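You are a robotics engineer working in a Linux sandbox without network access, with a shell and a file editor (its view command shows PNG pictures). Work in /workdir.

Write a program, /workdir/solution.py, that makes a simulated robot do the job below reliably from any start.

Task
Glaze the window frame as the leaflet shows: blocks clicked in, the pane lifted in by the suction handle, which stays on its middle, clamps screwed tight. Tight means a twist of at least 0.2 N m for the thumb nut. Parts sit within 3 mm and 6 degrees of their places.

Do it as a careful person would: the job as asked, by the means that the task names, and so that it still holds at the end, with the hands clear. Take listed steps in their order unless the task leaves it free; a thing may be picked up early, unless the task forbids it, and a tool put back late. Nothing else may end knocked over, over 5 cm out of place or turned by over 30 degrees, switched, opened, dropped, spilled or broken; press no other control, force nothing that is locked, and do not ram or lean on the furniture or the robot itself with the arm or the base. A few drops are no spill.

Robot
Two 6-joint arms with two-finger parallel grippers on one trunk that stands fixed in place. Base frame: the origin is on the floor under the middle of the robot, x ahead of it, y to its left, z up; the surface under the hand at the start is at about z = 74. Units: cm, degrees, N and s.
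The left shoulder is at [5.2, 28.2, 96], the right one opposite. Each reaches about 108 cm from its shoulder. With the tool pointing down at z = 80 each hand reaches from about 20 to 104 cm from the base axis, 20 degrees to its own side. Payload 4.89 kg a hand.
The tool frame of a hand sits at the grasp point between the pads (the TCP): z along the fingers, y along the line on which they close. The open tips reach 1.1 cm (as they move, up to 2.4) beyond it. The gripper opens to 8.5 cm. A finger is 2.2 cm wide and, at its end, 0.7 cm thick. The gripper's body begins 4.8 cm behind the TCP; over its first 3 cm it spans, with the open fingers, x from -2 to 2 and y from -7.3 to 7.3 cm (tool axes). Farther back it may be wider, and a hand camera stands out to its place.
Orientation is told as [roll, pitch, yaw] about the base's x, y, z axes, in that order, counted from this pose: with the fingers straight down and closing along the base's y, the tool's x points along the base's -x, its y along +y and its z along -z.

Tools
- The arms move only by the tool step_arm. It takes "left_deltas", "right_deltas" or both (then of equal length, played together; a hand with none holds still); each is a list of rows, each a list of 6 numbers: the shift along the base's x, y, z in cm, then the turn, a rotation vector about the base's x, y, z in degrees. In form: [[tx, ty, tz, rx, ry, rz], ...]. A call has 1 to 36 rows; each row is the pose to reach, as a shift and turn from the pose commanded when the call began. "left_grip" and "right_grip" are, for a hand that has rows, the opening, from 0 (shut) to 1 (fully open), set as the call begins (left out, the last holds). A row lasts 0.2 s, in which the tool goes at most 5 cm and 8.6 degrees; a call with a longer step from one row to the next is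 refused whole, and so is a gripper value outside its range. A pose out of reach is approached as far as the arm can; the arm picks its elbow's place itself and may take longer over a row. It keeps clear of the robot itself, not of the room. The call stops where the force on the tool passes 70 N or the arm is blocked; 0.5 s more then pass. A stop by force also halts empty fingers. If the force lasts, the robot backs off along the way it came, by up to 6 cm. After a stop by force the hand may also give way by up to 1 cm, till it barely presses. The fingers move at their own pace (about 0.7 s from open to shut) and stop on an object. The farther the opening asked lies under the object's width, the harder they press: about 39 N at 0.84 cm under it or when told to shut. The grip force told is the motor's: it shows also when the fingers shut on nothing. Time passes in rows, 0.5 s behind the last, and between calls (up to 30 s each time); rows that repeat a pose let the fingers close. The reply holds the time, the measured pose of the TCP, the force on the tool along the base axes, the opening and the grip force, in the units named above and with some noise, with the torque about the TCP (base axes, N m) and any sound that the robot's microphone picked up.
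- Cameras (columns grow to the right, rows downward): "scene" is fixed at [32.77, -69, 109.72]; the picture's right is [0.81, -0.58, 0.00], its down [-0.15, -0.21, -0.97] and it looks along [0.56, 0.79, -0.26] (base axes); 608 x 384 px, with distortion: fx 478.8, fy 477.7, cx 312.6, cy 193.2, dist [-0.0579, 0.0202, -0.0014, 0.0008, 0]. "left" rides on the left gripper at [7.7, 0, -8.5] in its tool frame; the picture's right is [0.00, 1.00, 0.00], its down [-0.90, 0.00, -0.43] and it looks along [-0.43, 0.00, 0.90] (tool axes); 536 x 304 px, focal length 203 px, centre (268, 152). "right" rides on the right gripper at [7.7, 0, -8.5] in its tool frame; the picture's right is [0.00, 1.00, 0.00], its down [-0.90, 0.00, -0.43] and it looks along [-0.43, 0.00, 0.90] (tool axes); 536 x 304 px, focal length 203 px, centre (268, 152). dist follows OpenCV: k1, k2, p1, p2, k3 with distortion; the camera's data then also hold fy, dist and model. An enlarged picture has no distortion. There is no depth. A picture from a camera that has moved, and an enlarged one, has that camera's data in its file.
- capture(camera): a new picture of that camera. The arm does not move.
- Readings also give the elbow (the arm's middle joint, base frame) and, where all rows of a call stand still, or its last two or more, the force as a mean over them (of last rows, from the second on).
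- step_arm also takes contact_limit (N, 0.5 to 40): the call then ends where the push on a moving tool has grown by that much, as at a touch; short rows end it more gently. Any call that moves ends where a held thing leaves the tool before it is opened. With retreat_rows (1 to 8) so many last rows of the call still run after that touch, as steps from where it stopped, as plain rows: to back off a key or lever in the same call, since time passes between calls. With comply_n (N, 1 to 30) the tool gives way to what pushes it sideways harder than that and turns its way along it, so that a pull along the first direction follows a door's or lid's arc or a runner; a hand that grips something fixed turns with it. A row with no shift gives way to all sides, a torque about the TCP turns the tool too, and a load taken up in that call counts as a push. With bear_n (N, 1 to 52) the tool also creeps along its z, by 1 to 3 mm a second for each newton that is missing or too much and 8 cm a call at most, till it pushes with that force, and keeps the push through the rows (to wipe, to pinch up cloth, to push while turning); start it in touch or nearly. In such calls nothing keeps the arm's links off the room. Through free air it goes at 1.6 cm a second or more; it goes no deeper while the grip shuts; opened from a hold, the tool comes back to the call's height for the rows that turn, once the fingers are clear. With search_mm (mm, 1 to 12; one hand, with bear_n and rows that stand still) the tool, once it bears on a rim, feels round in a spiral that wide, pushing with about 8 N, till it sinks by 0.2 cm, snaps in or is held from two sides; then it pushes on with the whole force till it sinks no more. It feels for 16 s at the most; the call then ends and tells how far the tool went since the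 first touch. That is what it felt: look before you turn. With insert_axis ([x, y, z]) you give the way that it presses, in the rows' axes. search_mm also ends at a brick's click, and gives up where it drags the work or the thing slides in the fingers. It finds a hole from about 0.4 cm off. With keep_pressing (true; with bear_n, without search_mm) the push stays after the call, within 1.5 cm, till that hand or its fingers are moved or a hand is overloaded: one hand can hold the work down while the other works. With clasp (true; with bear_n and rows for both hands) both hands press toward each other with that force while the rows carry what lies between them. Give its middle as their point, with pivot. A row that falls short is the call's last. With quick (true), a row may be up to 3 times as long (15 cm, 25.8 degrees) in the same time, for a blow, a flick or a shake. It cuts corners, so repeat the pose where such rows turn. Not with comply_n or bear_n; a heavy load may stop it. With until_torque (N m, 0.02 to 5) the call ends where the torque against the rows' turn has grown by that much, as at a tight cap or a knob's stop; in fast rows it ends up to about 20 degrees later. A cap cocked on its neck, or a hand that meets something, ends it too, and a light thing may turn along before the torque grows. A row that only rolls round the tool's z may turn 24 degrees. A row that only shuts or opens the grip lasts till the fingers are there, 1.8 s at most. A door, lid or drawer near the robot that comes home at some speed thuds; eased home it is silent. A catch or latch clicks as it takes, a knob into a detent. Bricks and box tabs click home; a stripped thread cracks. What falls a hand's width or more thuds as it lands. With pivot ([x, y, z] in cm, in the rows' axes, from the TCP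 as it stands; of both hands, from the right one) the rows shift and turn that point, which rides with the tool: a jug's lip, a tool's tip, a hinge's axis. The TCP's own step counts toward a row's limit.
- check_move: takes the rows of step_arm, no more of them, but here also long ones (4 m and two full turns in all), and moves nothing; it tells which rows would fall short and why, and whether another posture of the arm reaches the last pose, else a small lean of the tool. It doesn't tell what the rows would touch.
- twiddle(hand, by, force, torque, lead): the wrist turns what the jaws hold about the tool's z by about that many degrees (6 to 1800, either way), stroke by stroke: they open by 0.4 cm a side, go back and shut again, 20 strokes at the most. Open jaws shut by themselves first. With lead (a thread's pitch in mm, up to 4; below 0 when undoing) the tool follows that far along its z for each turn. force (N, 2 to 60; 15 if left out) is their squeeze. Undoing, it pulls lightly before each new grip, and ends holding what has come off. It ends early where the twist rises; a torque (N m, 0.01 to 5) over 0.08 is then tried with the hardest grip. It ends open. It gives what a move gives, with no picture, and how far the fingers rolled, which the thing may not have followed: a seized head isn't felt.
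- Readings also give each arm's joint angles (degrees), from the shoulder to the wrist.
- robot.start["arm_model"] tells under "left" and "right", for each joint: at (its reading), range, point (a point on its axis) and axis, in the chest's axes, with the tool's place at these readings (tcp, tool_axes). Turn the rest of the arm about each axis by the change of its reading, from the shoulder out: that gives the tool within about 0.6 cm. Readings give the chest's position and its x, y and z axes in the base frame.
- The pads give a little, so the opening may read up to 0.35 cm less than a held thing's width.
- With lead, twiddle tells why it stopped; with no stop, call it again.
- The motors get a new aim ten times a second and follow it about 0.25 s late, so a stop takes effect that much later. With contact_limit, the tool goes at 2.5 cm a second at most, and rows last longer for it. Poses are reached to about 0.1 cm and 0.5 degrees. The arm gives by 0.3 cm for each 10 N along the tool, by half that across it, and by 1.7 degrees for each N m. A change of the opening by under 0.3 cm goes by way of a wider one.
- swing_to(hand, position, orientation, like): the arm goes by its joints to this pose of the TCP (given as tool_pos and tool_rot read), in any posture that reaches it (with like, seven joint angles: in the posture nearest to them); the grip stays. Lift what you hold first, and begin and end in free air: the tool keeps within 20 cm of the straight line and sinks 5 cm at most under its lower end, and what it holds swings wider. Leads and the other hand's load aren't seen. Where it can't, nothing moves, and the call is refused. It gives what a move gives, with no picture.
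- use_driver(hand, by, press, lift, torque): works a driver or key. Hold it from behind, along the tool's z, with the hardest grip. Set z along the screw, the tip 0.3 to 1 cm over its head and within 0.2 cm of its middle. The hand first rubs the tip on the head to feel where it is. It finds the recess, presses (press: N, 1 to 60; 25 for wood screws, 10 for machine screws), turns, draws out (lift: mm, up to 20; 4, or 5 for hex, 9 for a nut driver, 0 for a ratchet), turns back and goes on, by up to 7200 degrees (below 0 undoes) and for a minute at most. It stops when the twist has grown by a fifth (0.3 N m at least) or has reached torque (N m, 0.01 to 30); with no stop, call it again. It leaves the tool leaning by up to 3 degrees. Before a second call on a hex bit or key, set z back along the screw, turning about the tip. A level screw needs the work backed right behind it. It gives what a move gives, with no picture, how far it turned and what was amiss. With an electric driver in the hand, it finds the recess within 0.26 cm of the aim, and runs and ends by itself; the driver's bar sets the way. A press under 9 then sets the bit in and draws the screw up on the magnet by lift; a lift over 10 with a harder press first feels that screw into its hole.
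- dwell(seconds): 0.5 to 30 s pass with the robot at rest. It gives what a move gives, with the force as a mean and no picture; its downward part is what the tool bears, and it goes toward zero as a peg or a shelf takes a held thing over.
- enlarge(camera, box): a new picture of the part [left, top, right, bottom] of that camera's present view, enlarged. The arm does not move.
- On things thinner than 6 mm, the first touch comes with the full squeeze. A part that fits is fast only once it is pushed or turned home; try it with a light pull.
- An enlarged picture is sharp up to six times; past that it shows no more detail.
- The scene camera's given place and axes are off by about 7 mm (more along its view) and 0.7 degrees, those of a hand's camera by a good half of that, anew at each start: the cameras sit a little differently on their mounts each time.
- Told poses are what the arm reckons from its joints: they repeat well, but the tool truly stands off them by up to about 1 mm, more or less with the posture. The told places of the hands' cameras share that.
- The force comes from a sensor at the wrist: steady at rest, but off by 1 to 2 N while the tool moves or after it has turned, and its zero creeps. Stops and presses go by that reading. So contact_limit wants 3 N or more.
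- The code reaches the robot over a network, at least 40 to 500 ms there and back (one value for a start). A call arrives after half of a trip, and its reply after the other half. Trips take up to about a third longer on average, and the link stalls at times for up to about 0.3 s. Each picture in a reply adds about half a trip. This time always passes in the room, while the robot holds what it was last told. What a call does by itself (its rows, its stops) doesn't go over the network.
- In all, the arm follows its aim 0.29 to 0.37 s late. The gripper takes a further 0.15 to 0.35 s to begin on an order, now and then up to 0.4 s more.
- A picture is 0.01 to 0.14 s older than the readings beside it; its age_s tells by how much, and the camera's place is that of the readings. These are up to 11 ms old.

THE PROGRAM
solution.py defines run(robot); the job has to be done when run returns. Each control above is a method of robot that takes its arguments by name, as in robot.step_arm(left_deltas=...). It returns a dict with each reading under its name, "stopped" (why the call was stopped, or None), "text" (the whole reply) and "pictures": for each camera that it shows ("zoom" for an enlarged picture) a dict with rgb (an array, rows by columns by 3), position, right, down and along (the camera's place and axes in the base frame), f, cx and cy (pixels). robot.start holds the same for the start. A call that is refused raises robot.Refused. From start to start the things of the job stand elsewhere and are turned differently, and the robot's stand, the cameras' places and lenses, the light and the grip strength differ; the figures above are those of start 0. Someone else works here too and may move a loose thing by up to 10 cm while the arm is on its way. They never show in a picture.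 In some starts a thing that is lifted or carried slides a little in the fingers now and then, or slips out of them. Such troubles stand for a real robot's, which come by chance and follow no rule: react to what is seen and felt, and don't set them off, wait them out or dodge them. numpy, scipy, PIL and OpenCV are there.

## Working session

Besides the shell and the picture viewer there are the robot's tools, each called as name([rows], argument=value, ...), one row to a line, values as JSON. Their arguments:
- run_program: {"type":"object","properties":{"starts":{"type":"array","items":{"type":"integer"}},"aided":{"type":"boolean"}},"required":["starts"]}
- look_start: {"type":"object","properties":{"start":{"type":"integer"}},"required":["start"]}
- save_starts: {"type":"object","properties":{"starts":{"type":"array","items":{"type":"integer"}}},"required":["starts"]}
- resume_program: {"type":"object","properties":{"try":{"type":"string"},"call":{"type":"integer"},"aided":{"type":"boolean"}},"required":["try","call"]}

Start 0 reads:
clock: 0.0
left_tool_pos: [61.81, 25.36, 101.77]
left_tool_rot: [0.0, 0.0, 0.0]
left_contact_force: [0.0, 0.0, 0.0]
left_ft_torque: [0.0, 0.0, 0.0]
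left_width: 8.51
left_finger_force: 0.1
left_joint angles: [3.3, 12.5, 0.0, 94.5, 107.1, 90.0, 3.3]
left_elbow: [15.23, 40.81, 137.49]
right_tool_pos: [62.21, -28.9, 110.71]
right_tool_rot: [0.0, -0.1, 0.1]
right_contact_force: [0.0, 0.0, 0.0]
right_ft_torque: [0.0, 0.0, 0.0]
right_width: 8.51
right_finger_force: 0.2
right_joint angles: [-0.3, 9.5, 0.0, 84.9, 94.5, 90.0, -0.4]
right_elbow: [12.99, -41.31, 137.89]
chest position: [-0.01, 0.02, 96.01]
chest axes: [[1.0, 0.0004, 0.0], [-0.0004, 1.0, 0.0], [0.0, 0.0, 1.0]]
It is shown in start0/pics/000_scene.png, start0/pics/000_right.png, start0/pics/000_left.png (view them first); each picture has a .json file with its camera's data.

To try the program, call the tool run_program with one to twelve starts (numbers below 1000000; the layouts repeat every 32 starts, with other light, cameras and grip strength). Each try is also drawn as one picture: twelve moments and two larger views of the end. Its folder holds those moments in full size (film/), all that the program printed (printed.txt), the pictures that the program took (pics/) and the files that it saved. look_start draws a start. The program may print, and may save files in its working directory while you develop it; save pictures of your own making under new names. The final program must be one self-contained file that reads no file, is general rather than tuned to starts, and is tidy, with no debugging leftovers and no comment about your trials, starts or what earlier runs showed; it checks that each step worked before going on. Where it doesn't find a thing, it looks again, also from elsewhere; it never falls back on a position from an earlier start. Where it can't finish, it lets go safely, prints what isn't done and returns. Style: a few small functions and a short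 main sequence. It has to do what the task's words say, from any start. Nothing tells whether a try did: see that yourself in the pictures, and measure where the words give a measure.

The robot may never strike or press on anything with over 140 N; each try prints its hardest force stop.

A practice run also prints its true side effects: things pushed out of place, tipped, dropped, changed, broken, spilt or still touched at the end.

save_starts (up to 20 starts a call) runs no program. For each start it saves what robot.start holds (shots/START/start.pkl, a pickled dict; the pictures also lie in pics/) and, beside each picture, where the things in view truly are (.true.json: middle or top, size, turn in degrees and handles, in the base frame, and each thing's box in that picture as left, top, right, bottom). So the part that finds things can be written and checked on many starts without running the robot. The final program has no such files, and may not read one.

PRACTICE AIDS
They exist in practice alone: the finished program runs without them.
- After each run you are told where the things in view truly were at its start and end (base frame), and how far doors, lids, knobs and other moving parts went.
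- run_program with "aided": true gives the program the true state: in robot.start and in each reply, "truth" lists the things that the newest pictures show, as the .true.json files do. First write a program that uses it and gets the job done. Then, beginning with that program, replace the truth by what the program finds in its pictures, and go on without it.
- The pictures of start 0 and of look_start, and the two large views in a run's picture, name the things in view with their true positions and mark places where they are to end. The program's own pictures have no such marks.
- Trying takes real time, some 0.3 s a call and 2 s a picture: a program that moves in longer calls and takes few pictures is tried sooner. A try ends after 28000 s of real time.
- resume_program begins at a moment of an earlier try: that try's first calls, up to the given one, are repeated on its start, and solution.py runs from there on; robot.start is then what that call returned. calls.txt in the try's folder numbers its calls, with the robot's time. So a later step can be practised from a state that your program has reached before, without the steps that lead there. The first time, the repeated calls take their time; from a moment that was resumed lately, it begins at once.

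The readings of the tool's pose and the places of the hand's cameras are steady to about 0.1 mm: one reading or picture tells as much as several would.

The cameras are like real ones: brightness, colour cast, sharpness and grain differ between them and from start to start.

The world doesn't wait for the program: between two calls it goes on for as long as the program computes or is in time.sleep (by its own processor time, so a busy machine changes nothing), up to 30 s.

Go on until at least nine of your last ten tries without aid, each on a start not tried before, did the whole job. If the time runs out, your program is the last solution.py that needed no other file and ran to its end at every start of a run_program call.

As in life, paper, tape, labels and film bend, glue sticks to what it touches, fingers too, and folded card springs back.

```bash
cd /workdir; ls -laR . | head -50; cat start0/pics/*.json; nproc; free -g
```

```text
.:
total 16
drwxr-xr-x  4 agent agent 4096 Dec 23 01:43 .
drwxr-xr-x 22 root  root  4096 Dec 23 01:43 ..
drwxr-xr-x  2 agent agent 4096 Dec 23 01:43 pics
drwxr-xr-x  3 agent agent 4096 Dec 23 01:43 start0

./pics:
total 8
drwxr-xr-x 2 agent agent 4096 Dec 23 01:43 .
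drwxr-xr-x 4 agent agent 4096 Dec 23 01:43 ..

./start0:
total 12
drwxr-xr-x 3 agent agent 4096 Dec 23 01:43 .
drwxr-xr-x 4 agent agent 4096 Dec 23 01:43 ..
drwxr-xr-x 2 agent agent 4096 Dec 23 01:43 pics

./start0/pics:
total 780
drwxr-xr-x 2 agent agent   4096 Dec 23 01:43 .
drwxr-xr-x 3 agent agent   4096 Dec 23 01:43 ..
-rw-r--r-- 1 agent agent    193 Jan  1  1970 000_left.json
-rw-r--r-- 1 agent agent 206518 Jan  1  1970 000_left.png
-rw-r--r-- 1 agent agent    194 Jan  1  1970 000_right.json
-rw-r--r-- 1 agent agent 260802 Jan  1  1970 000_right.png
-rw-r--r-- 1 agent agent    275 Jan  1  1970 000_scene.json
-rw-r--r-- 1 agent agent 304522 Jan  1  1970 000_scene.png
{"position": [54.17, 25.34, 110.29], "right": [-0.0014, 1.0, 0.0006], "down": [0.9021, 0.0009, 0.4316], "along": [0.4316, 0.0012, -0.9021], "f": 203.4, "cx": 268.0, "cy": 152.0, "age_s": 0.124}{"position": [54.54, -28.86, 119.31], "right": [-0.0025, 1.0, 0.0009], "down": [0.9015, 0.0018, 0.4327], "along": [0.4327, 0.0019, -0.9015], "f": 203.4, "cx": 268.0, "cy": 152.0, "age_s": 0.111}{"position": [32.77, -69.0, 109.72], "right": [0.8147, -0.5799, 0.0], "down": [-0.1516, -0.2129, -0.9652], "along": [0.5598, 0.7863, -0.2613], "f": 478.8, "cx": 312.6, "cy": 193.2, "fy": 477.7, "dist": [-0.0579, 0.0202, -0.0014, 0.0008, 0], "model": "radial", "age_s": 0.109}2
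               total        used        free      shared  buff/cache   available
Mem:               3           0           3           0           0           3
Swap:              0           0           0
```

View /workdir/start0/pics/000_scene.png

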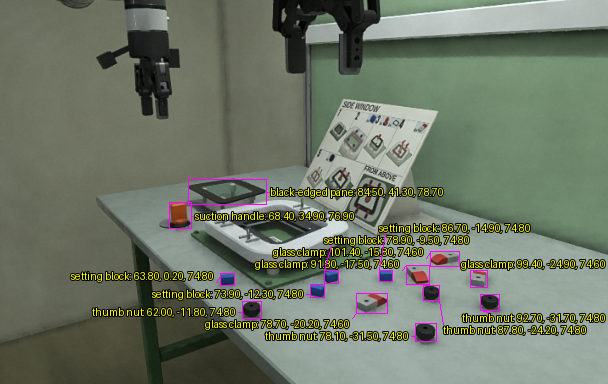

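View /workdir/start0/pics/000_right.png

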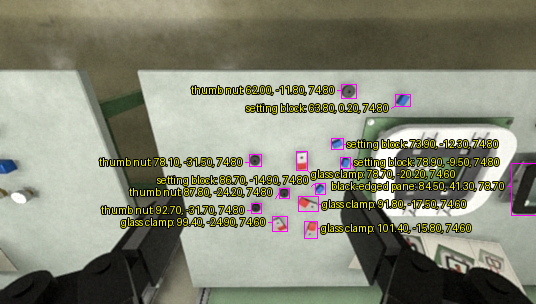

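View /workdir/start0/pics/000_left.png

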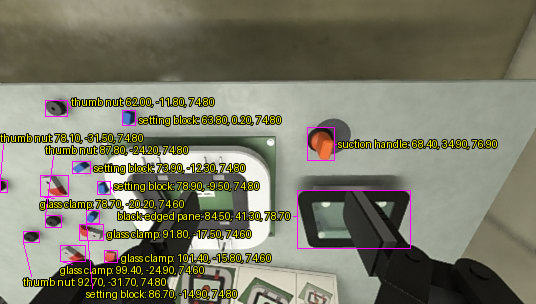

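save_starts(starts=[0,1,2,3,4,5,6,7,8,9,10,11,12,13,14,15])

```text
shots/0: start.pkl, pics/000_scene.true.json, pics/000_right.true.json, pics/000_left.true.json
shots/1: start.pkl, pics/000_scene.true.json, pics/000_right.true.json, pics/000_left.true.json
shots/2: start.pkl, pics/000_scene.true.json, pics/000_right.true.json, pics/000_left.true.json
shots/3: start.pkl, pics/000_scene.true.json, pics/000_right.true.json, pics/000_left.true.json
shots/4: start.pkl, pics/000_scene.true.json, pics/000_right.true.json, pics/000_left.true.json
shots/5: start.pkl, pics/000_scene.true.json, pics/000_right.true.json, pics/000_left.true.json
shots/6: start.pkl, pics/000_scene.true.json, pics/000_right.true.json, pics/000_left.true.json
shots/7: start.pkl, pics/000_scene.true.json, pics/000_right.true.json, pics/000_left.true.json
shots/8: start.pkl, pics/000_scene.true.json, pics/000_right.true.json, pics/000_left.true.json
shots/9: start.pkl, pics/000_scene.true.json, pics/000_right.true.json, pics/000_left.true.json
shots/10: start.pkl, pics/000_scene.true.json, pics/000_right.true.json, pics/000_left.true.json
shots/11: start.pkl, pics/000_scene.true.json, pics/000_right.true.json, pics/000_left.true.json
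shots/12: start.pkl, pics/000_scene.true.json, pics/000_right.true.json, pics/000_left.true.json
shots/13: start.pkl, pics/000_scene.true.json, pics/000_right.true.json, pics/000_left.true.json
shots/14: start.pkl, pics/000_scene.true.json, pics/000_right.true.json, pics/000_left.true.json
shots/15: start.pkl, pics/000_scene.true.json, pics/000_right.true.json, pics/000_left.true.json
```

```bash
cd /workdir; cat > solution.py <<'E'
def run(robot):
    print(robot.start.keys())
    print(robot.start['text'])
    print(robot.start['arm_model'])
    r=robot.enlarge(camera='scene', box=[295,90,455,240])
    print(r.keys(), r['text'])
    robot.enlarge(camera='scene', box=[320,95,400,165])
    robot.enlarge(camera='scene', box=[365,100,445,175])
    robot.enlarge(camera='scene', box=[300,150,380,215])
    robot.enlarge(camera='scene', box=[340,155,420,235])
    robot.enlarge(camera='scene', box=[190,180,360,290])
    robot.enlarge(camera='scene', box=[150,170,270,245])
    robot.enlarge(camera='scene', box=[300,250,450,350])
E
```

```text
(no output)
```

run_program(starts=[0], aided=true)

```text
start 0: the program ran to its end; ended at 1 s after 8 calls; force stops 0; side effects: none; picture: runs/002_start0/film.png
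truly, at the start (base frame, cm): black-edged pane middle [84.5, 41.3, 78.7], turned -90.0 degrees; suction handle middle [68.4, 34.9, 76.9], turned 173.0 degrees; glass clamp middle [91.8, -17.5, 74.6], turned 155.0 degrees; glass clamp middle [78.7, -20.2, 74.6], turned -83.0 degrees; glass clamp middle [101.4, -15.8, 74.6], turned 76.0 degrees; glass clamp middle [99.4, -24.9, 74.6], turned -61.0 degrees; setting block middle [78.9, -9.5, 74.8], turned -10.0 degrees; thumb nut middle [92.7, -31.7, 74.8], turned -56.0 degrees; setting block middle [63.8, 0.2, 74.8], turned -22.0 degrees; thumb nut middle [87.8, -24.2, 74.8], turned -86.0 degrees; setting block middle [73.9, -12.3, 74.8], turned -62.0 degrees; thumb nut middle [62.0, -11.8, 74.8], turned 69.0 degrees; setting block middle [86.7, -14.9, 74.8], turned 145.0 degrees; thumb nut middle [78.1, -31.5, 74.8], turned 63.0 degrees
truly, at the end (base frame, cm): black-edged pane middle [84.5, 41.3, 78.7], turned -90.0 degrees; suction handle middle [68.4, 34.9, 76.9], turned 173.0 degrees; glass clamp middle [91.8, -17.5, 74.6], turned 155.0 degrees; glass clamp middle [78.7, -20.2, 74.6], turned -83.0 degrees; glass clamp middle [101.4, -15.8, 74.6], turned 76.0 degrees; glass clamp middle [99.4, -24.9, 74.6], turned -61.0 degrees; setting block middle [78.9, -9.5, 74.8], turned -10.0 degrees; thumb nut middle [92.7, -31.7, 74.8], turned -56.0 degrees; setting block middle [63.8, 0.2, 74.8], turned -22.0 degrees; thumb nut middle [87.8, -24.2, 74.8], turned -86.0 degrees; setting block middle [73.9, -12.3, 74.8], turned -62.0 degrees; thumb nut middle [62.0, -11.8, 74.8], turned 69.0 degrees; setting block middle [86.7, -14.9, 74.8], turned 145.0 degrees; thumb nut middle [78.1, -31.5, 74.8], turned 63.0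 degrees
 'left_ft_torque', 'left_width', 'left_finger_force', 'left_joint angles', 'left_elbow', 'right_tool_pos', 'right_tool_rot', 'right_contact_force', 'right_ft_torque', 'right_width', 'right_finger_force', 'right_joint angles', 'right_elbow', 'chest position', 'chest axes', 'truth', 'pictures', 'arm_model'])
clock: 0.0
left_tool_pos: [61.81, 25.36, 101.77]
left_tool_rot: [0.0, 0.0, 0.0]
left_contact_force: [0.0, 0.0, 0.0]
left_ft_torque: [0.0, 0.0, 0.0]
left_width: 8.51
left_finger_force: 0.1
left_joint angles: [3.3, 12.5, 0.0, 94.5, 107.1, 90.0, 3.3]
left_elbow: [15.23, 40.81, 137.49]
right_tool_pos: [62.21, -28.9, 110.71]
right_tool_rot: [0.0, -0.1, 0.1]
right_contact_force: [0.0, 0.0, 0.0]
right_ft_torque: [0.0, 0.0, 0.0]
right_width: 8.51
right_finger_force: 0.2
right_joint angles: [-0.3, 9.5, 0.0, 84.9, 94.5, 90.0, -0.4]
right_elbow: [12.99, -41.31, 137.89]
chest position: [-0.01, 0.02, 96.01]
chest axes: [[1.0, 0.0004, 0.0], [-0.0004, 1.0, 0.0], [0.0, 0.0, 1.0]]
{'left': {'at': [3.32, 12.55, 0.0, 94.54, 107.08, 89.98, 3.3], 'range': [[-170.0, 170.0], [-95.0, 112.0], [0.0, 0.0], [2.0, 164.0], [-66.0, 273.0], [-170.0, 170.0], [-175.0, 175.0]], 'point': [[6.0, 42.0, 0.0], [5.2, 28.22, 0.0], [5.2, 28.22, 0.0], [15.18, 40.77, 41.48], [52.59, 38.6, 29.96], [51.85, 25.92, 29.96], [61.83, 25.34, 19.96]], 'axis': [[0.0, 0.0, -1.0], [0.0579, 0.9983, 0.0], [0.0, 0.0, 0.0], [0.0579, 0.9983, 0.0], [-0.0579, -0.9983, 0.0], [0.9983, -0.0579, -0.0002], [0.0002, 0.0003, 1.0]], 'slides': [False, False, False, False, False, False, False], 'tcp': [61.83, 25.33, 5.76], 'tool_axes': [[-1.0, 0.0003, 0.0002], [0.0003, 1.0, -0.0003], [-0.0002, -0.0003, -1.0]]}, 'right': {'at': [-0.32, 9.52, 0.0, 84.89, 94.47, 89.98, -0.37], 'range': [[-170.0, 170.0], [-95.0, 112.0], [0.0, 0.0], [2.0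, 164.0], [-66.0, 273.0], [-170.0, 170.0], [-175.0, 175.0]], 'point': [[6.0, -42.0, 0.0], [6.08, -28.2, 0.0], [6.08, -28.2, 0.0], [13.03, -41.34, 41.91], [52.12, -41.56, 38.9], [52.19, -28.86, 38.9], [62.2, -28.91, 28.92]], 'axis': [[0.0, 0.0, 1.0], [0.0056, 1.0, 0.0], [0.0, 0.0, 0.0], [0.0056, 1.0, 0.0], [-0.0056, -1.0, 0.0], [-1.0, 0.0056, -0.0011], [0.0011, 0.0003, -1.0]], 'slides': [False, False, False, False, False, False, False], 'tcp': [62.21, -28.91, 14.71], 'tool_axes': [[-1.0, -0.0009, -0.0011], [-0.0009, 1.0, 0.0003], [0.0011, 0.0003, -1.0]]}}
dict_keys(['stopped', 'text', '2.54 times; it has an f, cx and cy of its own', 'truth', 'pictures']) 2.54 times; it has an f, cx and cy of its own
```

```bash
cd /workdir; ls -R runs/002_start0; cat runs/002_start0/calls.txt; cat shots/0/pics/000_scene.true.json; ls shots/0/pics
```

```text
runs/002_start0:
calls.txt
film
film.png
pics
printed.txt
solution.py

runs/002_start0/film:
00_0s.png
01_0s.png
02_0s.png
03_0s.png
04_0s.png
05_0s.png
06_1s.png
07_1s.png
08_1s.png
09_1s.png
10_1s.png
11_1s.png

runs/002_start0/pics:
000_left.json
000_left.png
000_right.json
000_right.png
000_scene.json
000_scene.png
001_zoom.json
001_zoom.png
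002_zoom.json
002_zoom.png
003_zoom.json
003_zoom.png
004_zoom.json
004_zoom.png
005_zoom.json
005_zoom.png
006_zoom.json
006_zoom.png
007_zoom.json
007_zoom.png
008_zoom.json
008_zoom.png
1 0.1 s enlarge
2 0.2 s enlarge
3 0.3 s enlarge
4 0.5 s enlarge
5 0.6 s enlarge
6 0.8 s enlarge
7 0.9 s enlarge
8 1.0 s enlarge
{"time_s": 0.0, "things": [{"name": "black-edged pane", "centre": [84.5, 41.3, 78.7], "size": [21.4, 15.0, 0.4], "yaw": -90.0, "tilt": 0, "foot_top_z": [78.5, 78.9], "box": [188, 179, 266, 204]}, {"name": "suction handle", "centre": [68.4, 34.9, 76.9], "size": [5.0, 5.0, 5.2], "yaw": 173.0, "tilt": 0, "foot_top_z": [74.3, 79.5], "box": [169, 202, 191, 228]}, {"name": "glass clamp", "centre": [91.8, -17.5, 74.6], "size": [2.2, 5.0, 1.2], "yaw": 155.0, "tilt": 0, "foot_top_z": [74.0, 75.2], "box": [406, 265, 429, 284]}, {"name": "glass clamp", "centre": [78.7, -20.2, 74.6], "size": [2.2, 5.0, 1.2], "yaw": -83.0, "tilt": 0, "foot_top_z": [74.0, 75.2], "box": [356, 293, 387, 313]}, {"name": "glass clamp", "centre": [101.4, -15.8, 74.6], "size": [2.2, 5.0, 1.2], "yaw": 76.0, "tilt": 0, "foot_top_z": [74.0, 75.2], "box": [430, 251, 459, 266]}, {"name": "glass clamp", "centre": [99.4, -24.9, 74.6], "size": [2.2, 5.0, 1.2], "yaw": -61.0, "tilt": 0, "foot_top_z": [74.0, 75.2], "box": [470, 270, 487, 287]}, {"name": "setting block", "centre": [78.9, -9.5, 74.8], "size": [2.2, 1.4, 1.6], "yaw": -10.0, "tilt": 0, "foot_top_z": [74.0, 75.6], "box": [324, 270, 338, 283]}, {"name": "thumb nut", "centre": [92.7, -31.7, 74.8], "size": [2.6, 2.6, 1.6], "yaw": -56.0, "tilt": 0, "foot_top_z": [74.0, 75.6], "box": [480, 294, 499, 310]}, {"name": "setting block", "centre": [63.8, 0.2, 74.8], "size": [2.2, 1.4, 1.6], "yaw": -22.0, "tilt": 0, "foot_top_z": [74.0, 75.6], "box": [220,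 273, 234, 285]}, {"name": "thumb nut", "centre": [87.8, -24.2, 74.8], "size": [2.6, 2.6, 1.6], "yaw": -86.0, "tilt": 0, "foot_top_z": [74.0, 75.6], "box": [423, 285, 439, 300]}, {"name": "setting block", "centre": [73.9, -12.3, 74.8], "size": [2.2, 1.4, 1.6], "yaw": -62.0, "tilt": 0, "foot_top_z": [74.0, 75.6], "box": [310, 284, 324, 297]}, {"name": "thumb nut", "centre": [62.0, -11.8, 74.8], "size": [2.6, 2.6, 1.6], "yaw": 69.0, "tilt": 0, "foot_top_z": [74.0, 75.6], "box": [242, 301, 261, 318]}, {"name": "setting block", "centre": [86.7, -14.9, 74.8], "size": [2.2, 1.4, 1.6], "yaw": 145.0, "tilt": 0, "foot_top_z": [74.0, 75.6], "box": [379, 270, 392, 281]}, {"name": "thumb nut", "centre": [78.1, -31.5, 74.8], "size": [2.6, 2.6, 1.6], "yaw": 63.0, "tilt": 0, "foot_top_z": [74.0, 75.6], "box": [415, 323, 436, 341]}]}000_left.json
000_left.png
000_left.true.json
000_right.json
000_right.png
000_right.true.json
000_scene.json
000_scene.png
000_scene.true.json
```

View /workdir/runs/002_start0/film.png

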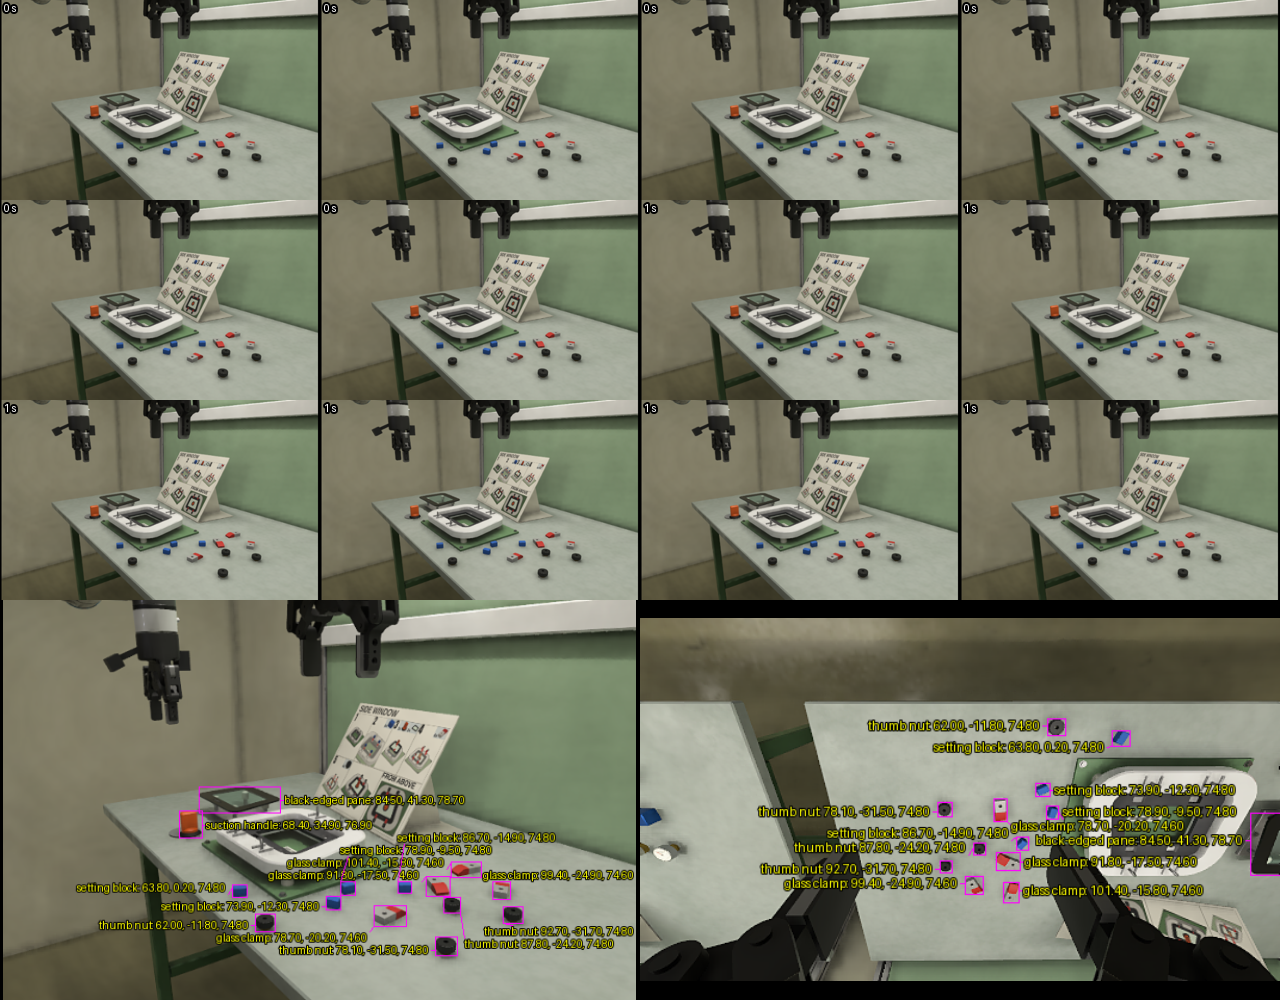

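View /workdir/runs/002_start0/pics/001_zoom.png

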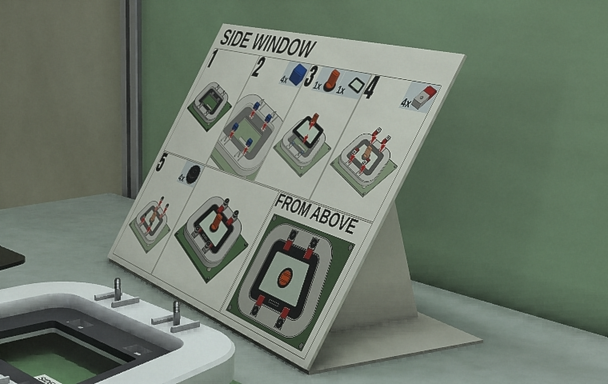

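View /workdir/runs/002_start0/pics/006_zoom.png

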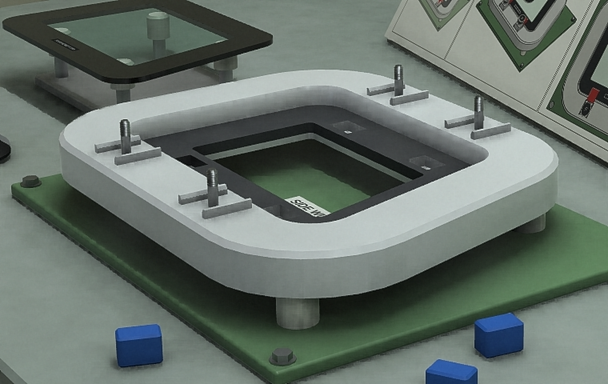

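View /workdir/runs/002_start0/pics/007_zoom.png

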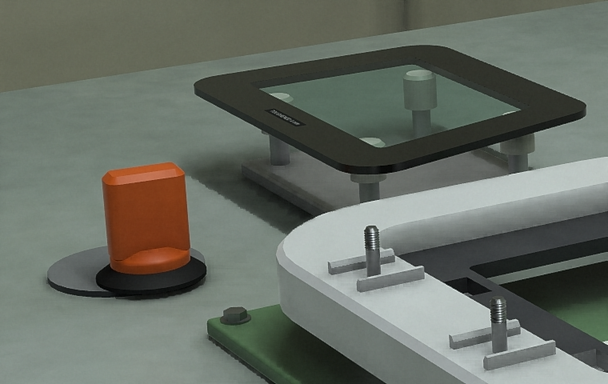

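View /workdir/runs/002_start0/pics/008_zoom.png

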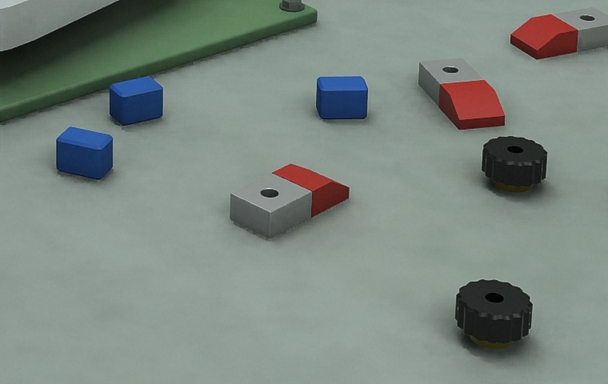

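```bash
cd /workdir; mkdir -p dev tmp; cat > dev/mont.py <<'E'
import sys, numpy as np
from PIL import Image
def mont(files, out, cols, scale=1.0):
    ims=[Image.open(f).convert('RGB') if isinstance(f,str) else Image.fromarray(f) for f in files]
    ims=[i.resize((int(i.width*scale),int(i.height*scale)),Image.LANCZOS) for i in ims]
    w=max(i.width for i in ims);h=max(i.height for i in ims)
    rows=(len(ims)+cols-1)//cols
    M=Image.new('RGB',(w*cols,h*rows))
    for k,i in enumerate(ims): M.paste(i,((k%cols)*w,(k//cols)*h))
    M.save(out)
if __name__=='__main__':
    mont(sys.argv[4:],sys.argv[1],int(sys.argv[2]),float(sys.argv[3]))
E
python3 dev/mont.py tmp/m.png 4 0.75 $(for i in $(seq 0 15); do echo shots/$i/pics/000_scene.png; done); cat runs/002_start0/pics/006_zoom.json; python3 -V; python3 -c "import cv2,scipy,numpy;print(cv2.__version__,scipy.__version__,numpy.__version__)"; pip list 2>/dev/null
```

```text
{"position": [32.77, -69.0, 109.72], "right": [0.8147, -0.5799, 0.0], "down": [-0.1516, -0.2129, -0.9652], "along": [0.5598, 0.7863, -0.2613], "f": 1655.4, "cx": 435.2, "cy": 45.7, "age_s": 0.132}Python 3.13.15
4.12.0 1.16.1 2.3.5
```

View /workdir/tmp/m.png

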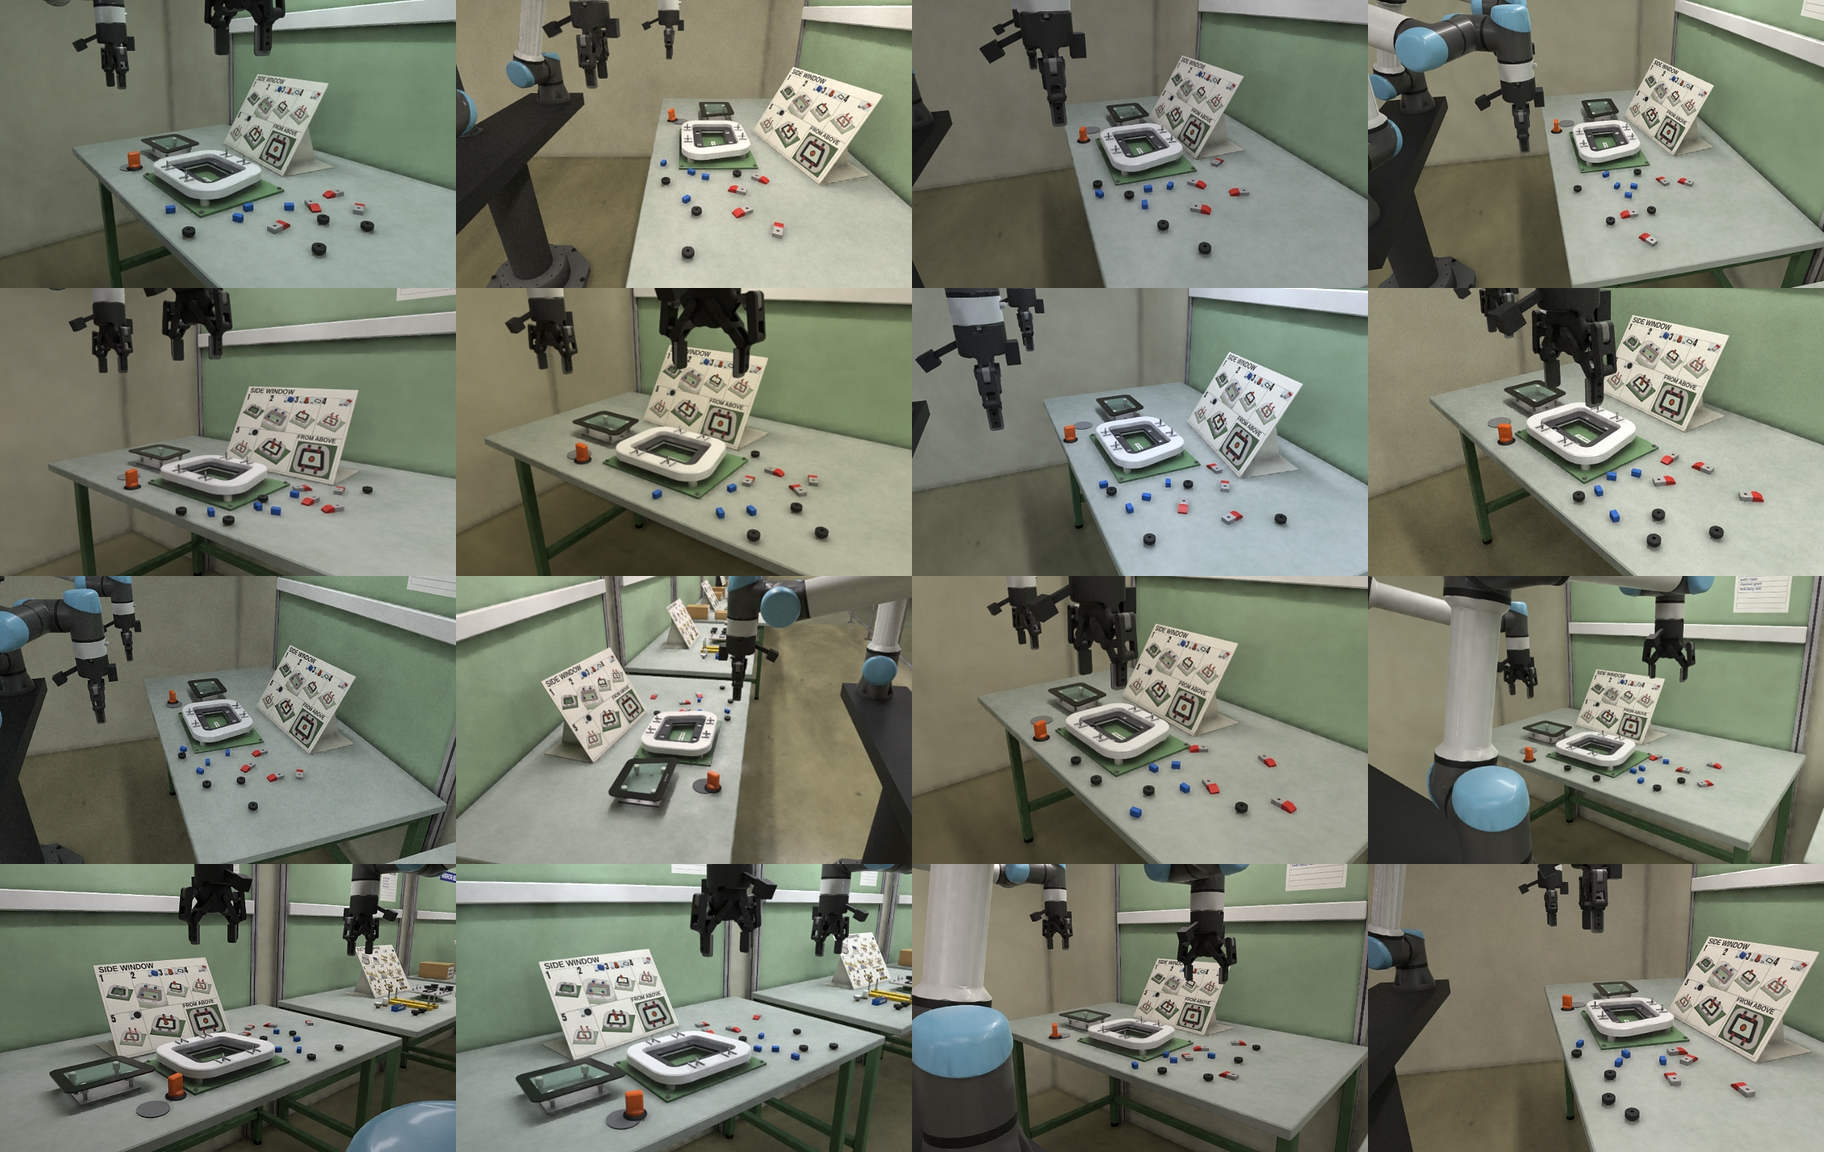

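```bash
cd /workdir; cat > dev/stats.py <<'E'
import json,pickle,numpy as np
for s in range(16):
    th={}
    for c in ('scene','left','right'):
        for t in json.load(open(f'shots/{s}/pics/000_{c}.true.json'))['things']:
            th[(t['name'],tuple(t['centre']))]=t
    st=pickle.load(open(f'shots/{s}/start.pkl','rb'))
    print(s,st['left_tool_pos'],st['left_tool_rot'],st['right_tool_pos'],st['right_tool_rot'],st['chest position'],st['chest axes'][0],st['pictures']['scene']['position'], st['pictures']['left']['f'],st['pictures']['right']['f'],st['pictures']['left']['rgb'].shape, list(st['pictures']['left'].keys()) if s==0 else '')
    names=sorted(set(k[0] for k in th))
    for n in names:
        L=[t for k,t in th.items() if k[0]==n]
        print('   ',n[:8],L[0]['size'],L[0]['foot_top_z'],' '.join(f"({t['centre'][0]:.0f},{t['centre'][1]:.0f};{t['yaw']:.0f})" for t in L))
E
python3 dev/stats.py
```

```text
0 [61.81, 25.36, 101.77] [0.0, 0.0, 0.0] [62.21, -28.9, 110.71] [0.0, -0.1, 0.1] [-0.01, 0.02, 96.01] [1.0, 0.0004, 0.0] [ 32.77 -69.   109.72] 203.4 203.4 (304, 536, 3) ['position', 'right', 'down', 'along', 'f', 'cx', 'cy', 'age_s', 'rgb']
    black-ed [21.4, 15.0, 0.4] [78.5, 78.9] (84,41;-90)
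    glass cl [2.2, 5.0, 1.2] [74.0, 75.2] (92,-18;155) (79,-20;-83) (101,-16;76) (99,-25;-61)
    setting  [2.2, 1.4, 1.6] [74.0, 75.6] (79,-10;-10) (64,0;-22) (74,-12;-62) (87,-15;145)
    suction  [5.0, 5.0, 5.2] [74.3, 79.5] (68,35;173)
    thumb nu [2.6, 2.6, 1.6] [74.0, 75.6] (93,-32;-56) (88,-24;-86) (62,-12;69) (78,-32;63)
1 [64.22, 14.51, 105.41] [0.0, 0.0, 0.0] [50.5, -33.93, 107.19] [0.0, 0.0, 0.0] [0.01, 0.01, 95.99] [1.0, 0.0, 0.0] [ 67.96 -97.66 120.98] 203.4 203.4 (304, 536, 3) 
    black-ed [21.4, 15.0, 0.4] [78.5, 78.9] (84,31;-90)
    glass cl [2.2, 5.0, 1.2] [74.0, 75.2] (92,-23;-130) (84,-29;65) (84,-39;115) (91,-45;-22)
    setting  [2.2, 1.4, 1.6] [74.0, 75.6] (72,-19;145) (63,-13;-111) (76,-22;-15) (70,-33;-134)
    suction  [5.0, 5.0, 5.2] [73.9, 79.8] (64,28;-115)
    thumb nu [2.6, 2.6, 1.6] [74.0, 75.6] (86,-21;-93) (64,-24;17) (70,-52;45) (72,-39;-120)
2 [55.07, 10.56, 104.93] [0.0, 0.0, 0.1] [58.85, -39.14, 105.55] [-0.1, 0.0, 0.1] [0.0, 0.0, 96.0] [1.0, 0.0004, 0.0] [ 56.65 -88.98 121.28] 203.4 203.4 (304, 536, 3) 
    black-ed [21.4, 15.0, 0.4] [78.5, 78.9] (90,31;-90)
    glass cl [2.2, 5.0, 1.2] [74.0, 75.2] (107,-14;-56) (90,-34;-127) (95,-23;-141) (104,-31;73)
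    setting  [2.2, 1.4, 1.6] [74.0, 75.6] (87,-22;49) (81,-22;-2) (68,-20;120) (78,-28;-101)
    suction  [5.0, 5.0, 5.2] [74.0, 79.2] (69,18;63)
    thumb nu [2.6, 2.6, 1.6] [74.0, 75.6] (75,-23;34) (79,-38;-21) (68,-15;123) (84,-47;157)
3 [55.7, 5.34, 102.41] [0.0, 0.0, 0.0] [55.43, -51.77, 104.62] [0.0, -0.1, 0.0] [-0.02, -0.02, 95.99] [1.0, 0.0004, 0.0] [  58.33 -132.64  144.63] 203.4 203.4 (304, 536, 3) 
    black-ed [21.4, 15.0, 0.4] [78.5, 78.9] (90,26;-90)
    glass cl [2.2, 5.0, 1.2] [74.0, 75.2] (99,-33;16) (83,-48;91) (106,-35;43) (85,-59;31)
    setting  [2.2, 1.4, 1.6] [74.0, 75.6] (88,-34;150) (81,-25;24) (83,-33;47) (85,-39;-28)
    suction  [5.0, 5.0, 5.2] [74.0, 79.2] (68,15;-98)
    thumb nu [2.6, 2.6, 1.6] [74.0, 75.6] (70,-32;123) (77,-50;108) (90,-48;-133) (92,-26;-11)
4 [55.09, 10.35, 107.83] [0.0, 0.0, -0.4] [50.13, -25.02, 110.12] [0.0, 0.0, 0.0] [0.0, -0.0, 96.0] [1.0, 0.0, 0.0] [  6.23 -72.04 107.32] 203.4 203.4 (304, 536, 3) 
    black-ed [21.4, 15.0, 0.4] [78.5, 78.9] (84,31;-90)
    glass cl [2.2, 5.0, 1.2] [74.0, 75.2] (92,-21;-124) (85,-28;85) (97,-30;-74) (84,-35;60)
    setting  [2.2, 1.4, 1.6] [74.0, 75.6] (86,-23;-85) (63,-14;-123) (73,-26;111) (73,-21;-116)
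    suction  [5.0, 5.0, 5.2] [74.0, 79.2] (63,17;-171)
    thumb nu [2.6, 2.6, 1.6] [74.0, 75.6] (59,-9;62) (62,-21;120) (78,-18;108) (101,-36;6)
5 [60.84, 25.77, 104.04] [0.0, 0.0, 0.0] [51.61, -21.95, 111.33] [0.0, -0.1, 0.0] [0.01, -0.0, 95.99] [1.0, 0.0, 0.0] [  8.71 -48.48 120.3 ] 203.4 203.4 (304, 536, 3) 
    black-ed [21.4, 15.0, 0.4] [78.5, 78.9] (90,41;-90)
    glass cl [2.2, 5.0, 1.2] [74.0, 75.2] (96,-16;177) (87,-12;-79) (97,-26;-68) (90,-24;-40)
    setting  [2.2, 1.4, 1.6] [74.0, 75.6] (81,-11;161) (68,2;-6) (70,-14;-129) (75,-19;-119)
    suction  [5.0, 5.0, 5.2] [73.9, 79.7] (71,33;-84)
    thumb nu [2.6, 2.6, 1.6] [74.0, 75.6] (102,-7;-56) (75,-35;72) (81,-27;72) (67,-24;-179)
6 [56.06, 1.33, 108.41] [0.0, 0.0, 0.0] [45.95, -42.71, 104.63] [0.0, 0.0, 0.0] [-0.01, -0.01, 95.99] [1.0, 0.0004, 0.0] [  48.7  -102.63  125.27] 203.4 203.4 (304, 536, 3) 
    black-ed [21.4, 15.0, 0.4] [78.5, 78.9] (90,21;-90)
    glass cl [2.2, 5.0, 1.2] [74.0, 75.2] (101,-30;3) (98,-39;-34) (84,-43;147) (92,-51;-78)
    setting  [2.2, 1.4, 1.6] [74.0, 75.6] (85,-32;65) (68,-26;0) (71,-39;-91) (77,-36;-38)
    suction  [5.0, 5.0, 5.2] [74.0, 79.2] (66,6;-176)
    thumb nu [2.6, 2.6, 1.6] [74.0, 75.6] (89,-35;23) (71,-51;-41) (69,-30;-26) (102,-56;-152)
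7 [66.21, 19.39, 104.72] [0.0, -0.1, 0.0] [52.11, -30.45, 106.69] [0.0, 0.0, 0.0] [-0.0, 0.01, 96.0] [1.0, 0.0, 0.0] [ 24.43 -69.32 123.55] 203.4 203.4 (304, 536, 3) 
    black-ed [21.4, 15.0, 0.4] [78.5, 78.9] (84,36;-90)
    glass cl [2.2, 5.0, 1.2] [74.0, 75.2] (91,-17;94) (94,-25;7) (82,-23;-120) (92,-39;-137)
    setting  [2.2, 1.4, 1.6] [74.0, 75.6] (80,-17;116) (74,-14;128) (65,-25;-109) (68,-16;-110)
    suction  [5.0, 5.0, 5.2] [74.0, 79.2] (64,19;-47)
    thumb nu [2.6, 2.6, 1.6] [74.0, 75.6] (72,-31;108) (76,-41;-151) (63,-15;54) (66,-35;138)
8 [55.82, 4.53, 102.12] [0.1, -0.1, 0.0] [45.73, -41.99, 100.96] [0.0, 0.0, 0.0] [0.02, -0.02, 96.0] [1.0, 0.0004, 0.0] [  51.59 -132.05  140.54] 203.4 203.4 (304, 536, 3) 
    black-ed [21.4, 15.0, 0.4] [78.5, 78.9] (90,21;-90)
    glass cl [2.2, 5.0, 1.2] [74.0, 75.2] (94,-33;100) (87,-40;119) (93,-48;96) (101,-49;-29)
    setting  [2.2, 1.4, 1.6] [74.0, 75.6] (83,-30;-109) (69,-23;-48) (75,-34;79) (72,-38;-51)
    suction  [5.0, 5.0, 5.2] [74.3, 79.5] (73,19;105)
    thumb nu [2.6, 2.6, 1.6] [74.0, 75.6] (82,-59;-76) (68,-28;-179) (82,-47;125) (72,-46;-77)
9 [60.22, 22.02, 102.74] [0.0, 0.0, 0.0] [57.66, -43.31, 109.84] [0.0, -0.1, 0.1] [-0.0, -0.01, 96.0] [1.0, 0.0, 0.0] [ 55.64 114.7  138.94] 203.4 203.4 (304, 536, 3) 
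    black-ed [21.4, 15.0, 0.4] [78.5, 78.9] (84,31;-90)
    glass cl [2.2, 5.0, 1.2] [74.0, 75.2] (84,-23;-38) (86,-32;111) (101,-37;0) (81,-41;24)
    setting  [2.2, 1.4, 1.6] [74.0, 75.6] (73,-21;139) (66,-25;-40) (78,-23;73) (80,-35;90)
    suction  [5.0, 5.0, 5.2] [74.3, 79.5] (66,28;-30)
    thumb nu [2.6, 2.6, 1.6] [74.0, 75.6] (66,-36;123) (94,-18;127) (71,-52;-155) (66,-18;77)
10 [64.35, 21.27, 101.0] [0.0, 0.0, 0.0] [52.9, -35.97, 107.27] [-0.2, 0.0, -0.1] [0.0, 0.0, 95.97] [1.0, 0.0, 0.0] [ 24.27 -81.45 122.75] 203.4 203.4 (304, 536, 3) 
    black-ed [21.4, 15.0, 0.4] [78.5, 78.9] (84,31;-90)
    glass cl [2.2, 5.0, 1.2] [74.0, 75.2] (94,-19;54) (82,-34;157) (103,-35;162) (90,-48;-180)
    setting  [2.2, 1.4, 1.6] [74.0, 75.6] (77,-20;-84) (82,-22;-45) (63,-31;-67) (77,-31;90)
    suction  [5.0, 5.0, 5.2] [74.0, 79.2] (62,15;19)
    thumb nu [2.6, 2.6, 1.6] [74.0, 75.6] (81,-44;88) (70,-27;128) (63,-5;136) (63,-16;1)
11 [55.38, 8.57, 101.98] [0.0, 0.0, 0.0] [64.19, -42.02, 111.58] [0.0, 0.0, 0.0] [0.01, -0.01, 96.0] [1.0, 0.0, 0.0] [-24.32 -89.99 127.58] 203.4 203.4 (304, 536, 3) 
    black-ed [21.4, 15.0, 0.4] [78.5, 78.9] (84,26;-90)
    glass cl [2.2, 5.0, 1.2] [74.0, 75.2] (92,-24;73) (87,-38;8) (97,-45;178) (81,-48;-123)
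    setting  [2.2, 1.4, 1.6] [74.0, 75.6] (79,-26;-103) (75,-24;80) (70,-31;179) (90,-29;116)
    suction  [5.0, 5.0, 5.2] [74.0, 79.2] (61,14;79)
    thumb nu [2.6, 2.6, 1.6] [74.0, 75.6] (69,-38;50) (63,-4;-127) (63,-18;128) (78,-41;163)
12 [61.12, 15.31, 110.29] [0.0, 0.1, 0.0] [59.49, -35.27, 105.61] [0.0, 0.0, 0.0] [0.01, -0.02, 96.01] [1.0, 0.0004, 0.0] [ -0.43  60.86 113.47] 203.4 203.4 (304, 536, 3) 
    black-ed [21.4, 15.0, 0.4] [78.5, 78.9] (84,31;-90)
    glass cl [2.2, 5.0, 1.2] [74.0, 75.2] (95,-24;-170) (101,-31;-154) (98,-39;-66) (91,-54;-128)
    setting  [2.2, 1.4, 1.6] [74.0, 75.6] (76,-21;-123) (72,-25;124) (80,-33;-103) (90,-34;42)
    suction  [5.0, 5.0, 5.2] [74.0, 79.2] (70,20;104)
    thumb nu [2.6, 2.6, 1.6] [74.0, 75.6] (65,-36;107) (65,-23;117) (85,-37;6) (87,-25;-40)
13 [55.74, 5.93, 108.66] [0.0, 0.0, 0.0] [64.62, -41.37, 103.74] [0.0, 0.0, 0.0] [0.02, 0.02, 95.99] [1.0, 0.0, 0.0] [  6.69  52.69 116.18] 203.4 203.4 (304, 536, 3) 
    black-ed [21.4, 15.0, 0.4] [78.5, 78.9] (84,26;-90)
    glass cl [2.2, 5.0, 1.2] [74.0, 75.2] (97,-26;81) (94,-34;104) (104,-29;171) (99,-52;27)
    setting  [2.2, 1.4, 1.6] [74.0, 75.6] (76,-27;-165) (73,-31;-137) (65,-31;-1) (83,-36;-71)
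    suction  [5.0, 5.0, 5.2] [74.3, 79.5] (68,19;-116)
    thumb nu [2.6, 2.6, 1.6] [74.0, 75.6] (68,-38;15) (84,-29;-38) (78,-48;121) (63,-46;-140)
14 [65.23, 22.15, 107.98] [0.0, 0.0, 0.0] [62.06, -40.73, 102.32] [0.0, -0.1, 0.0] [-0.0, 0.01, 96.0] [1.0, 0.0, 0.0] [-11.32 -87.88 112.57] 203.4 203.4 (304, 536, 3) 
    black-ed [21.4, 15.0, 0.4] [78.5, 78.9] (84,31;-90)
    glass cl [2.2, 5.0, 1.2] [74.0, 75.2] (79,-24;-35) (89,-22;41) (103,-29;-140) (74,-42;-1)
    setting  [2.2, 1.4, 1.6] [74.0, 75.6] (76,-18;21) (62,-18;-114) (73,-23;-48) (84,-29;-88)
    suction  [5.0, 5.0, 5.2] [74.3, 79.5] (65,26;54)
    thumb nu [2.6, 2.6, 1.6] [74.0, 75.6] (64,-26;74) (86,-38;88) (68,-39;79) (101,-36;47)
15 [58.79, 8.78, 105.73] [0.0, 0.0, 0.0] [62.48, -37.11, 107.21] [-0.1, 0.0, 0.1] [0.03, -0.01, 96.0] [1.0, 0.0004, 0.0] [  49.45 -101.63  110.35] 203.4 203.4 (304, 536, 3) 
    black-ed [21.4, 15.0, 0.4] [78.5, 78.9] (84,26;-90)
    glass cl [2.2, 5.0, 1.2] [74.0, 75.2] (86,-28;-93) (87,-33;-58) (79,-41;-5) (92,-48;4)
    setting  [2.2, 1.4, 1.6] [74.0, 75.6] (73,-27;111) (63,-17;-126) (70,-31;-128) (80,-32;-102)
    suction  [5.0, 5.0, 5.2] [74.0, 79.2] (64,18;-43)
    thumb nu [2.6, 2.6, 1.6] [74.0, 75.6] (66,-37;-9) (61,-24;-98) (66,-52;36) (64,-46;175)
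```

```bash
cd /workdir; python3 dev/mont.py tmp/m.png 4 0.8 $(for i in $(seq 0 7); do echo shots/$i/pics/000_right.png shots/$i/pics/000_left.png; done)
```

```text
(no output)
```

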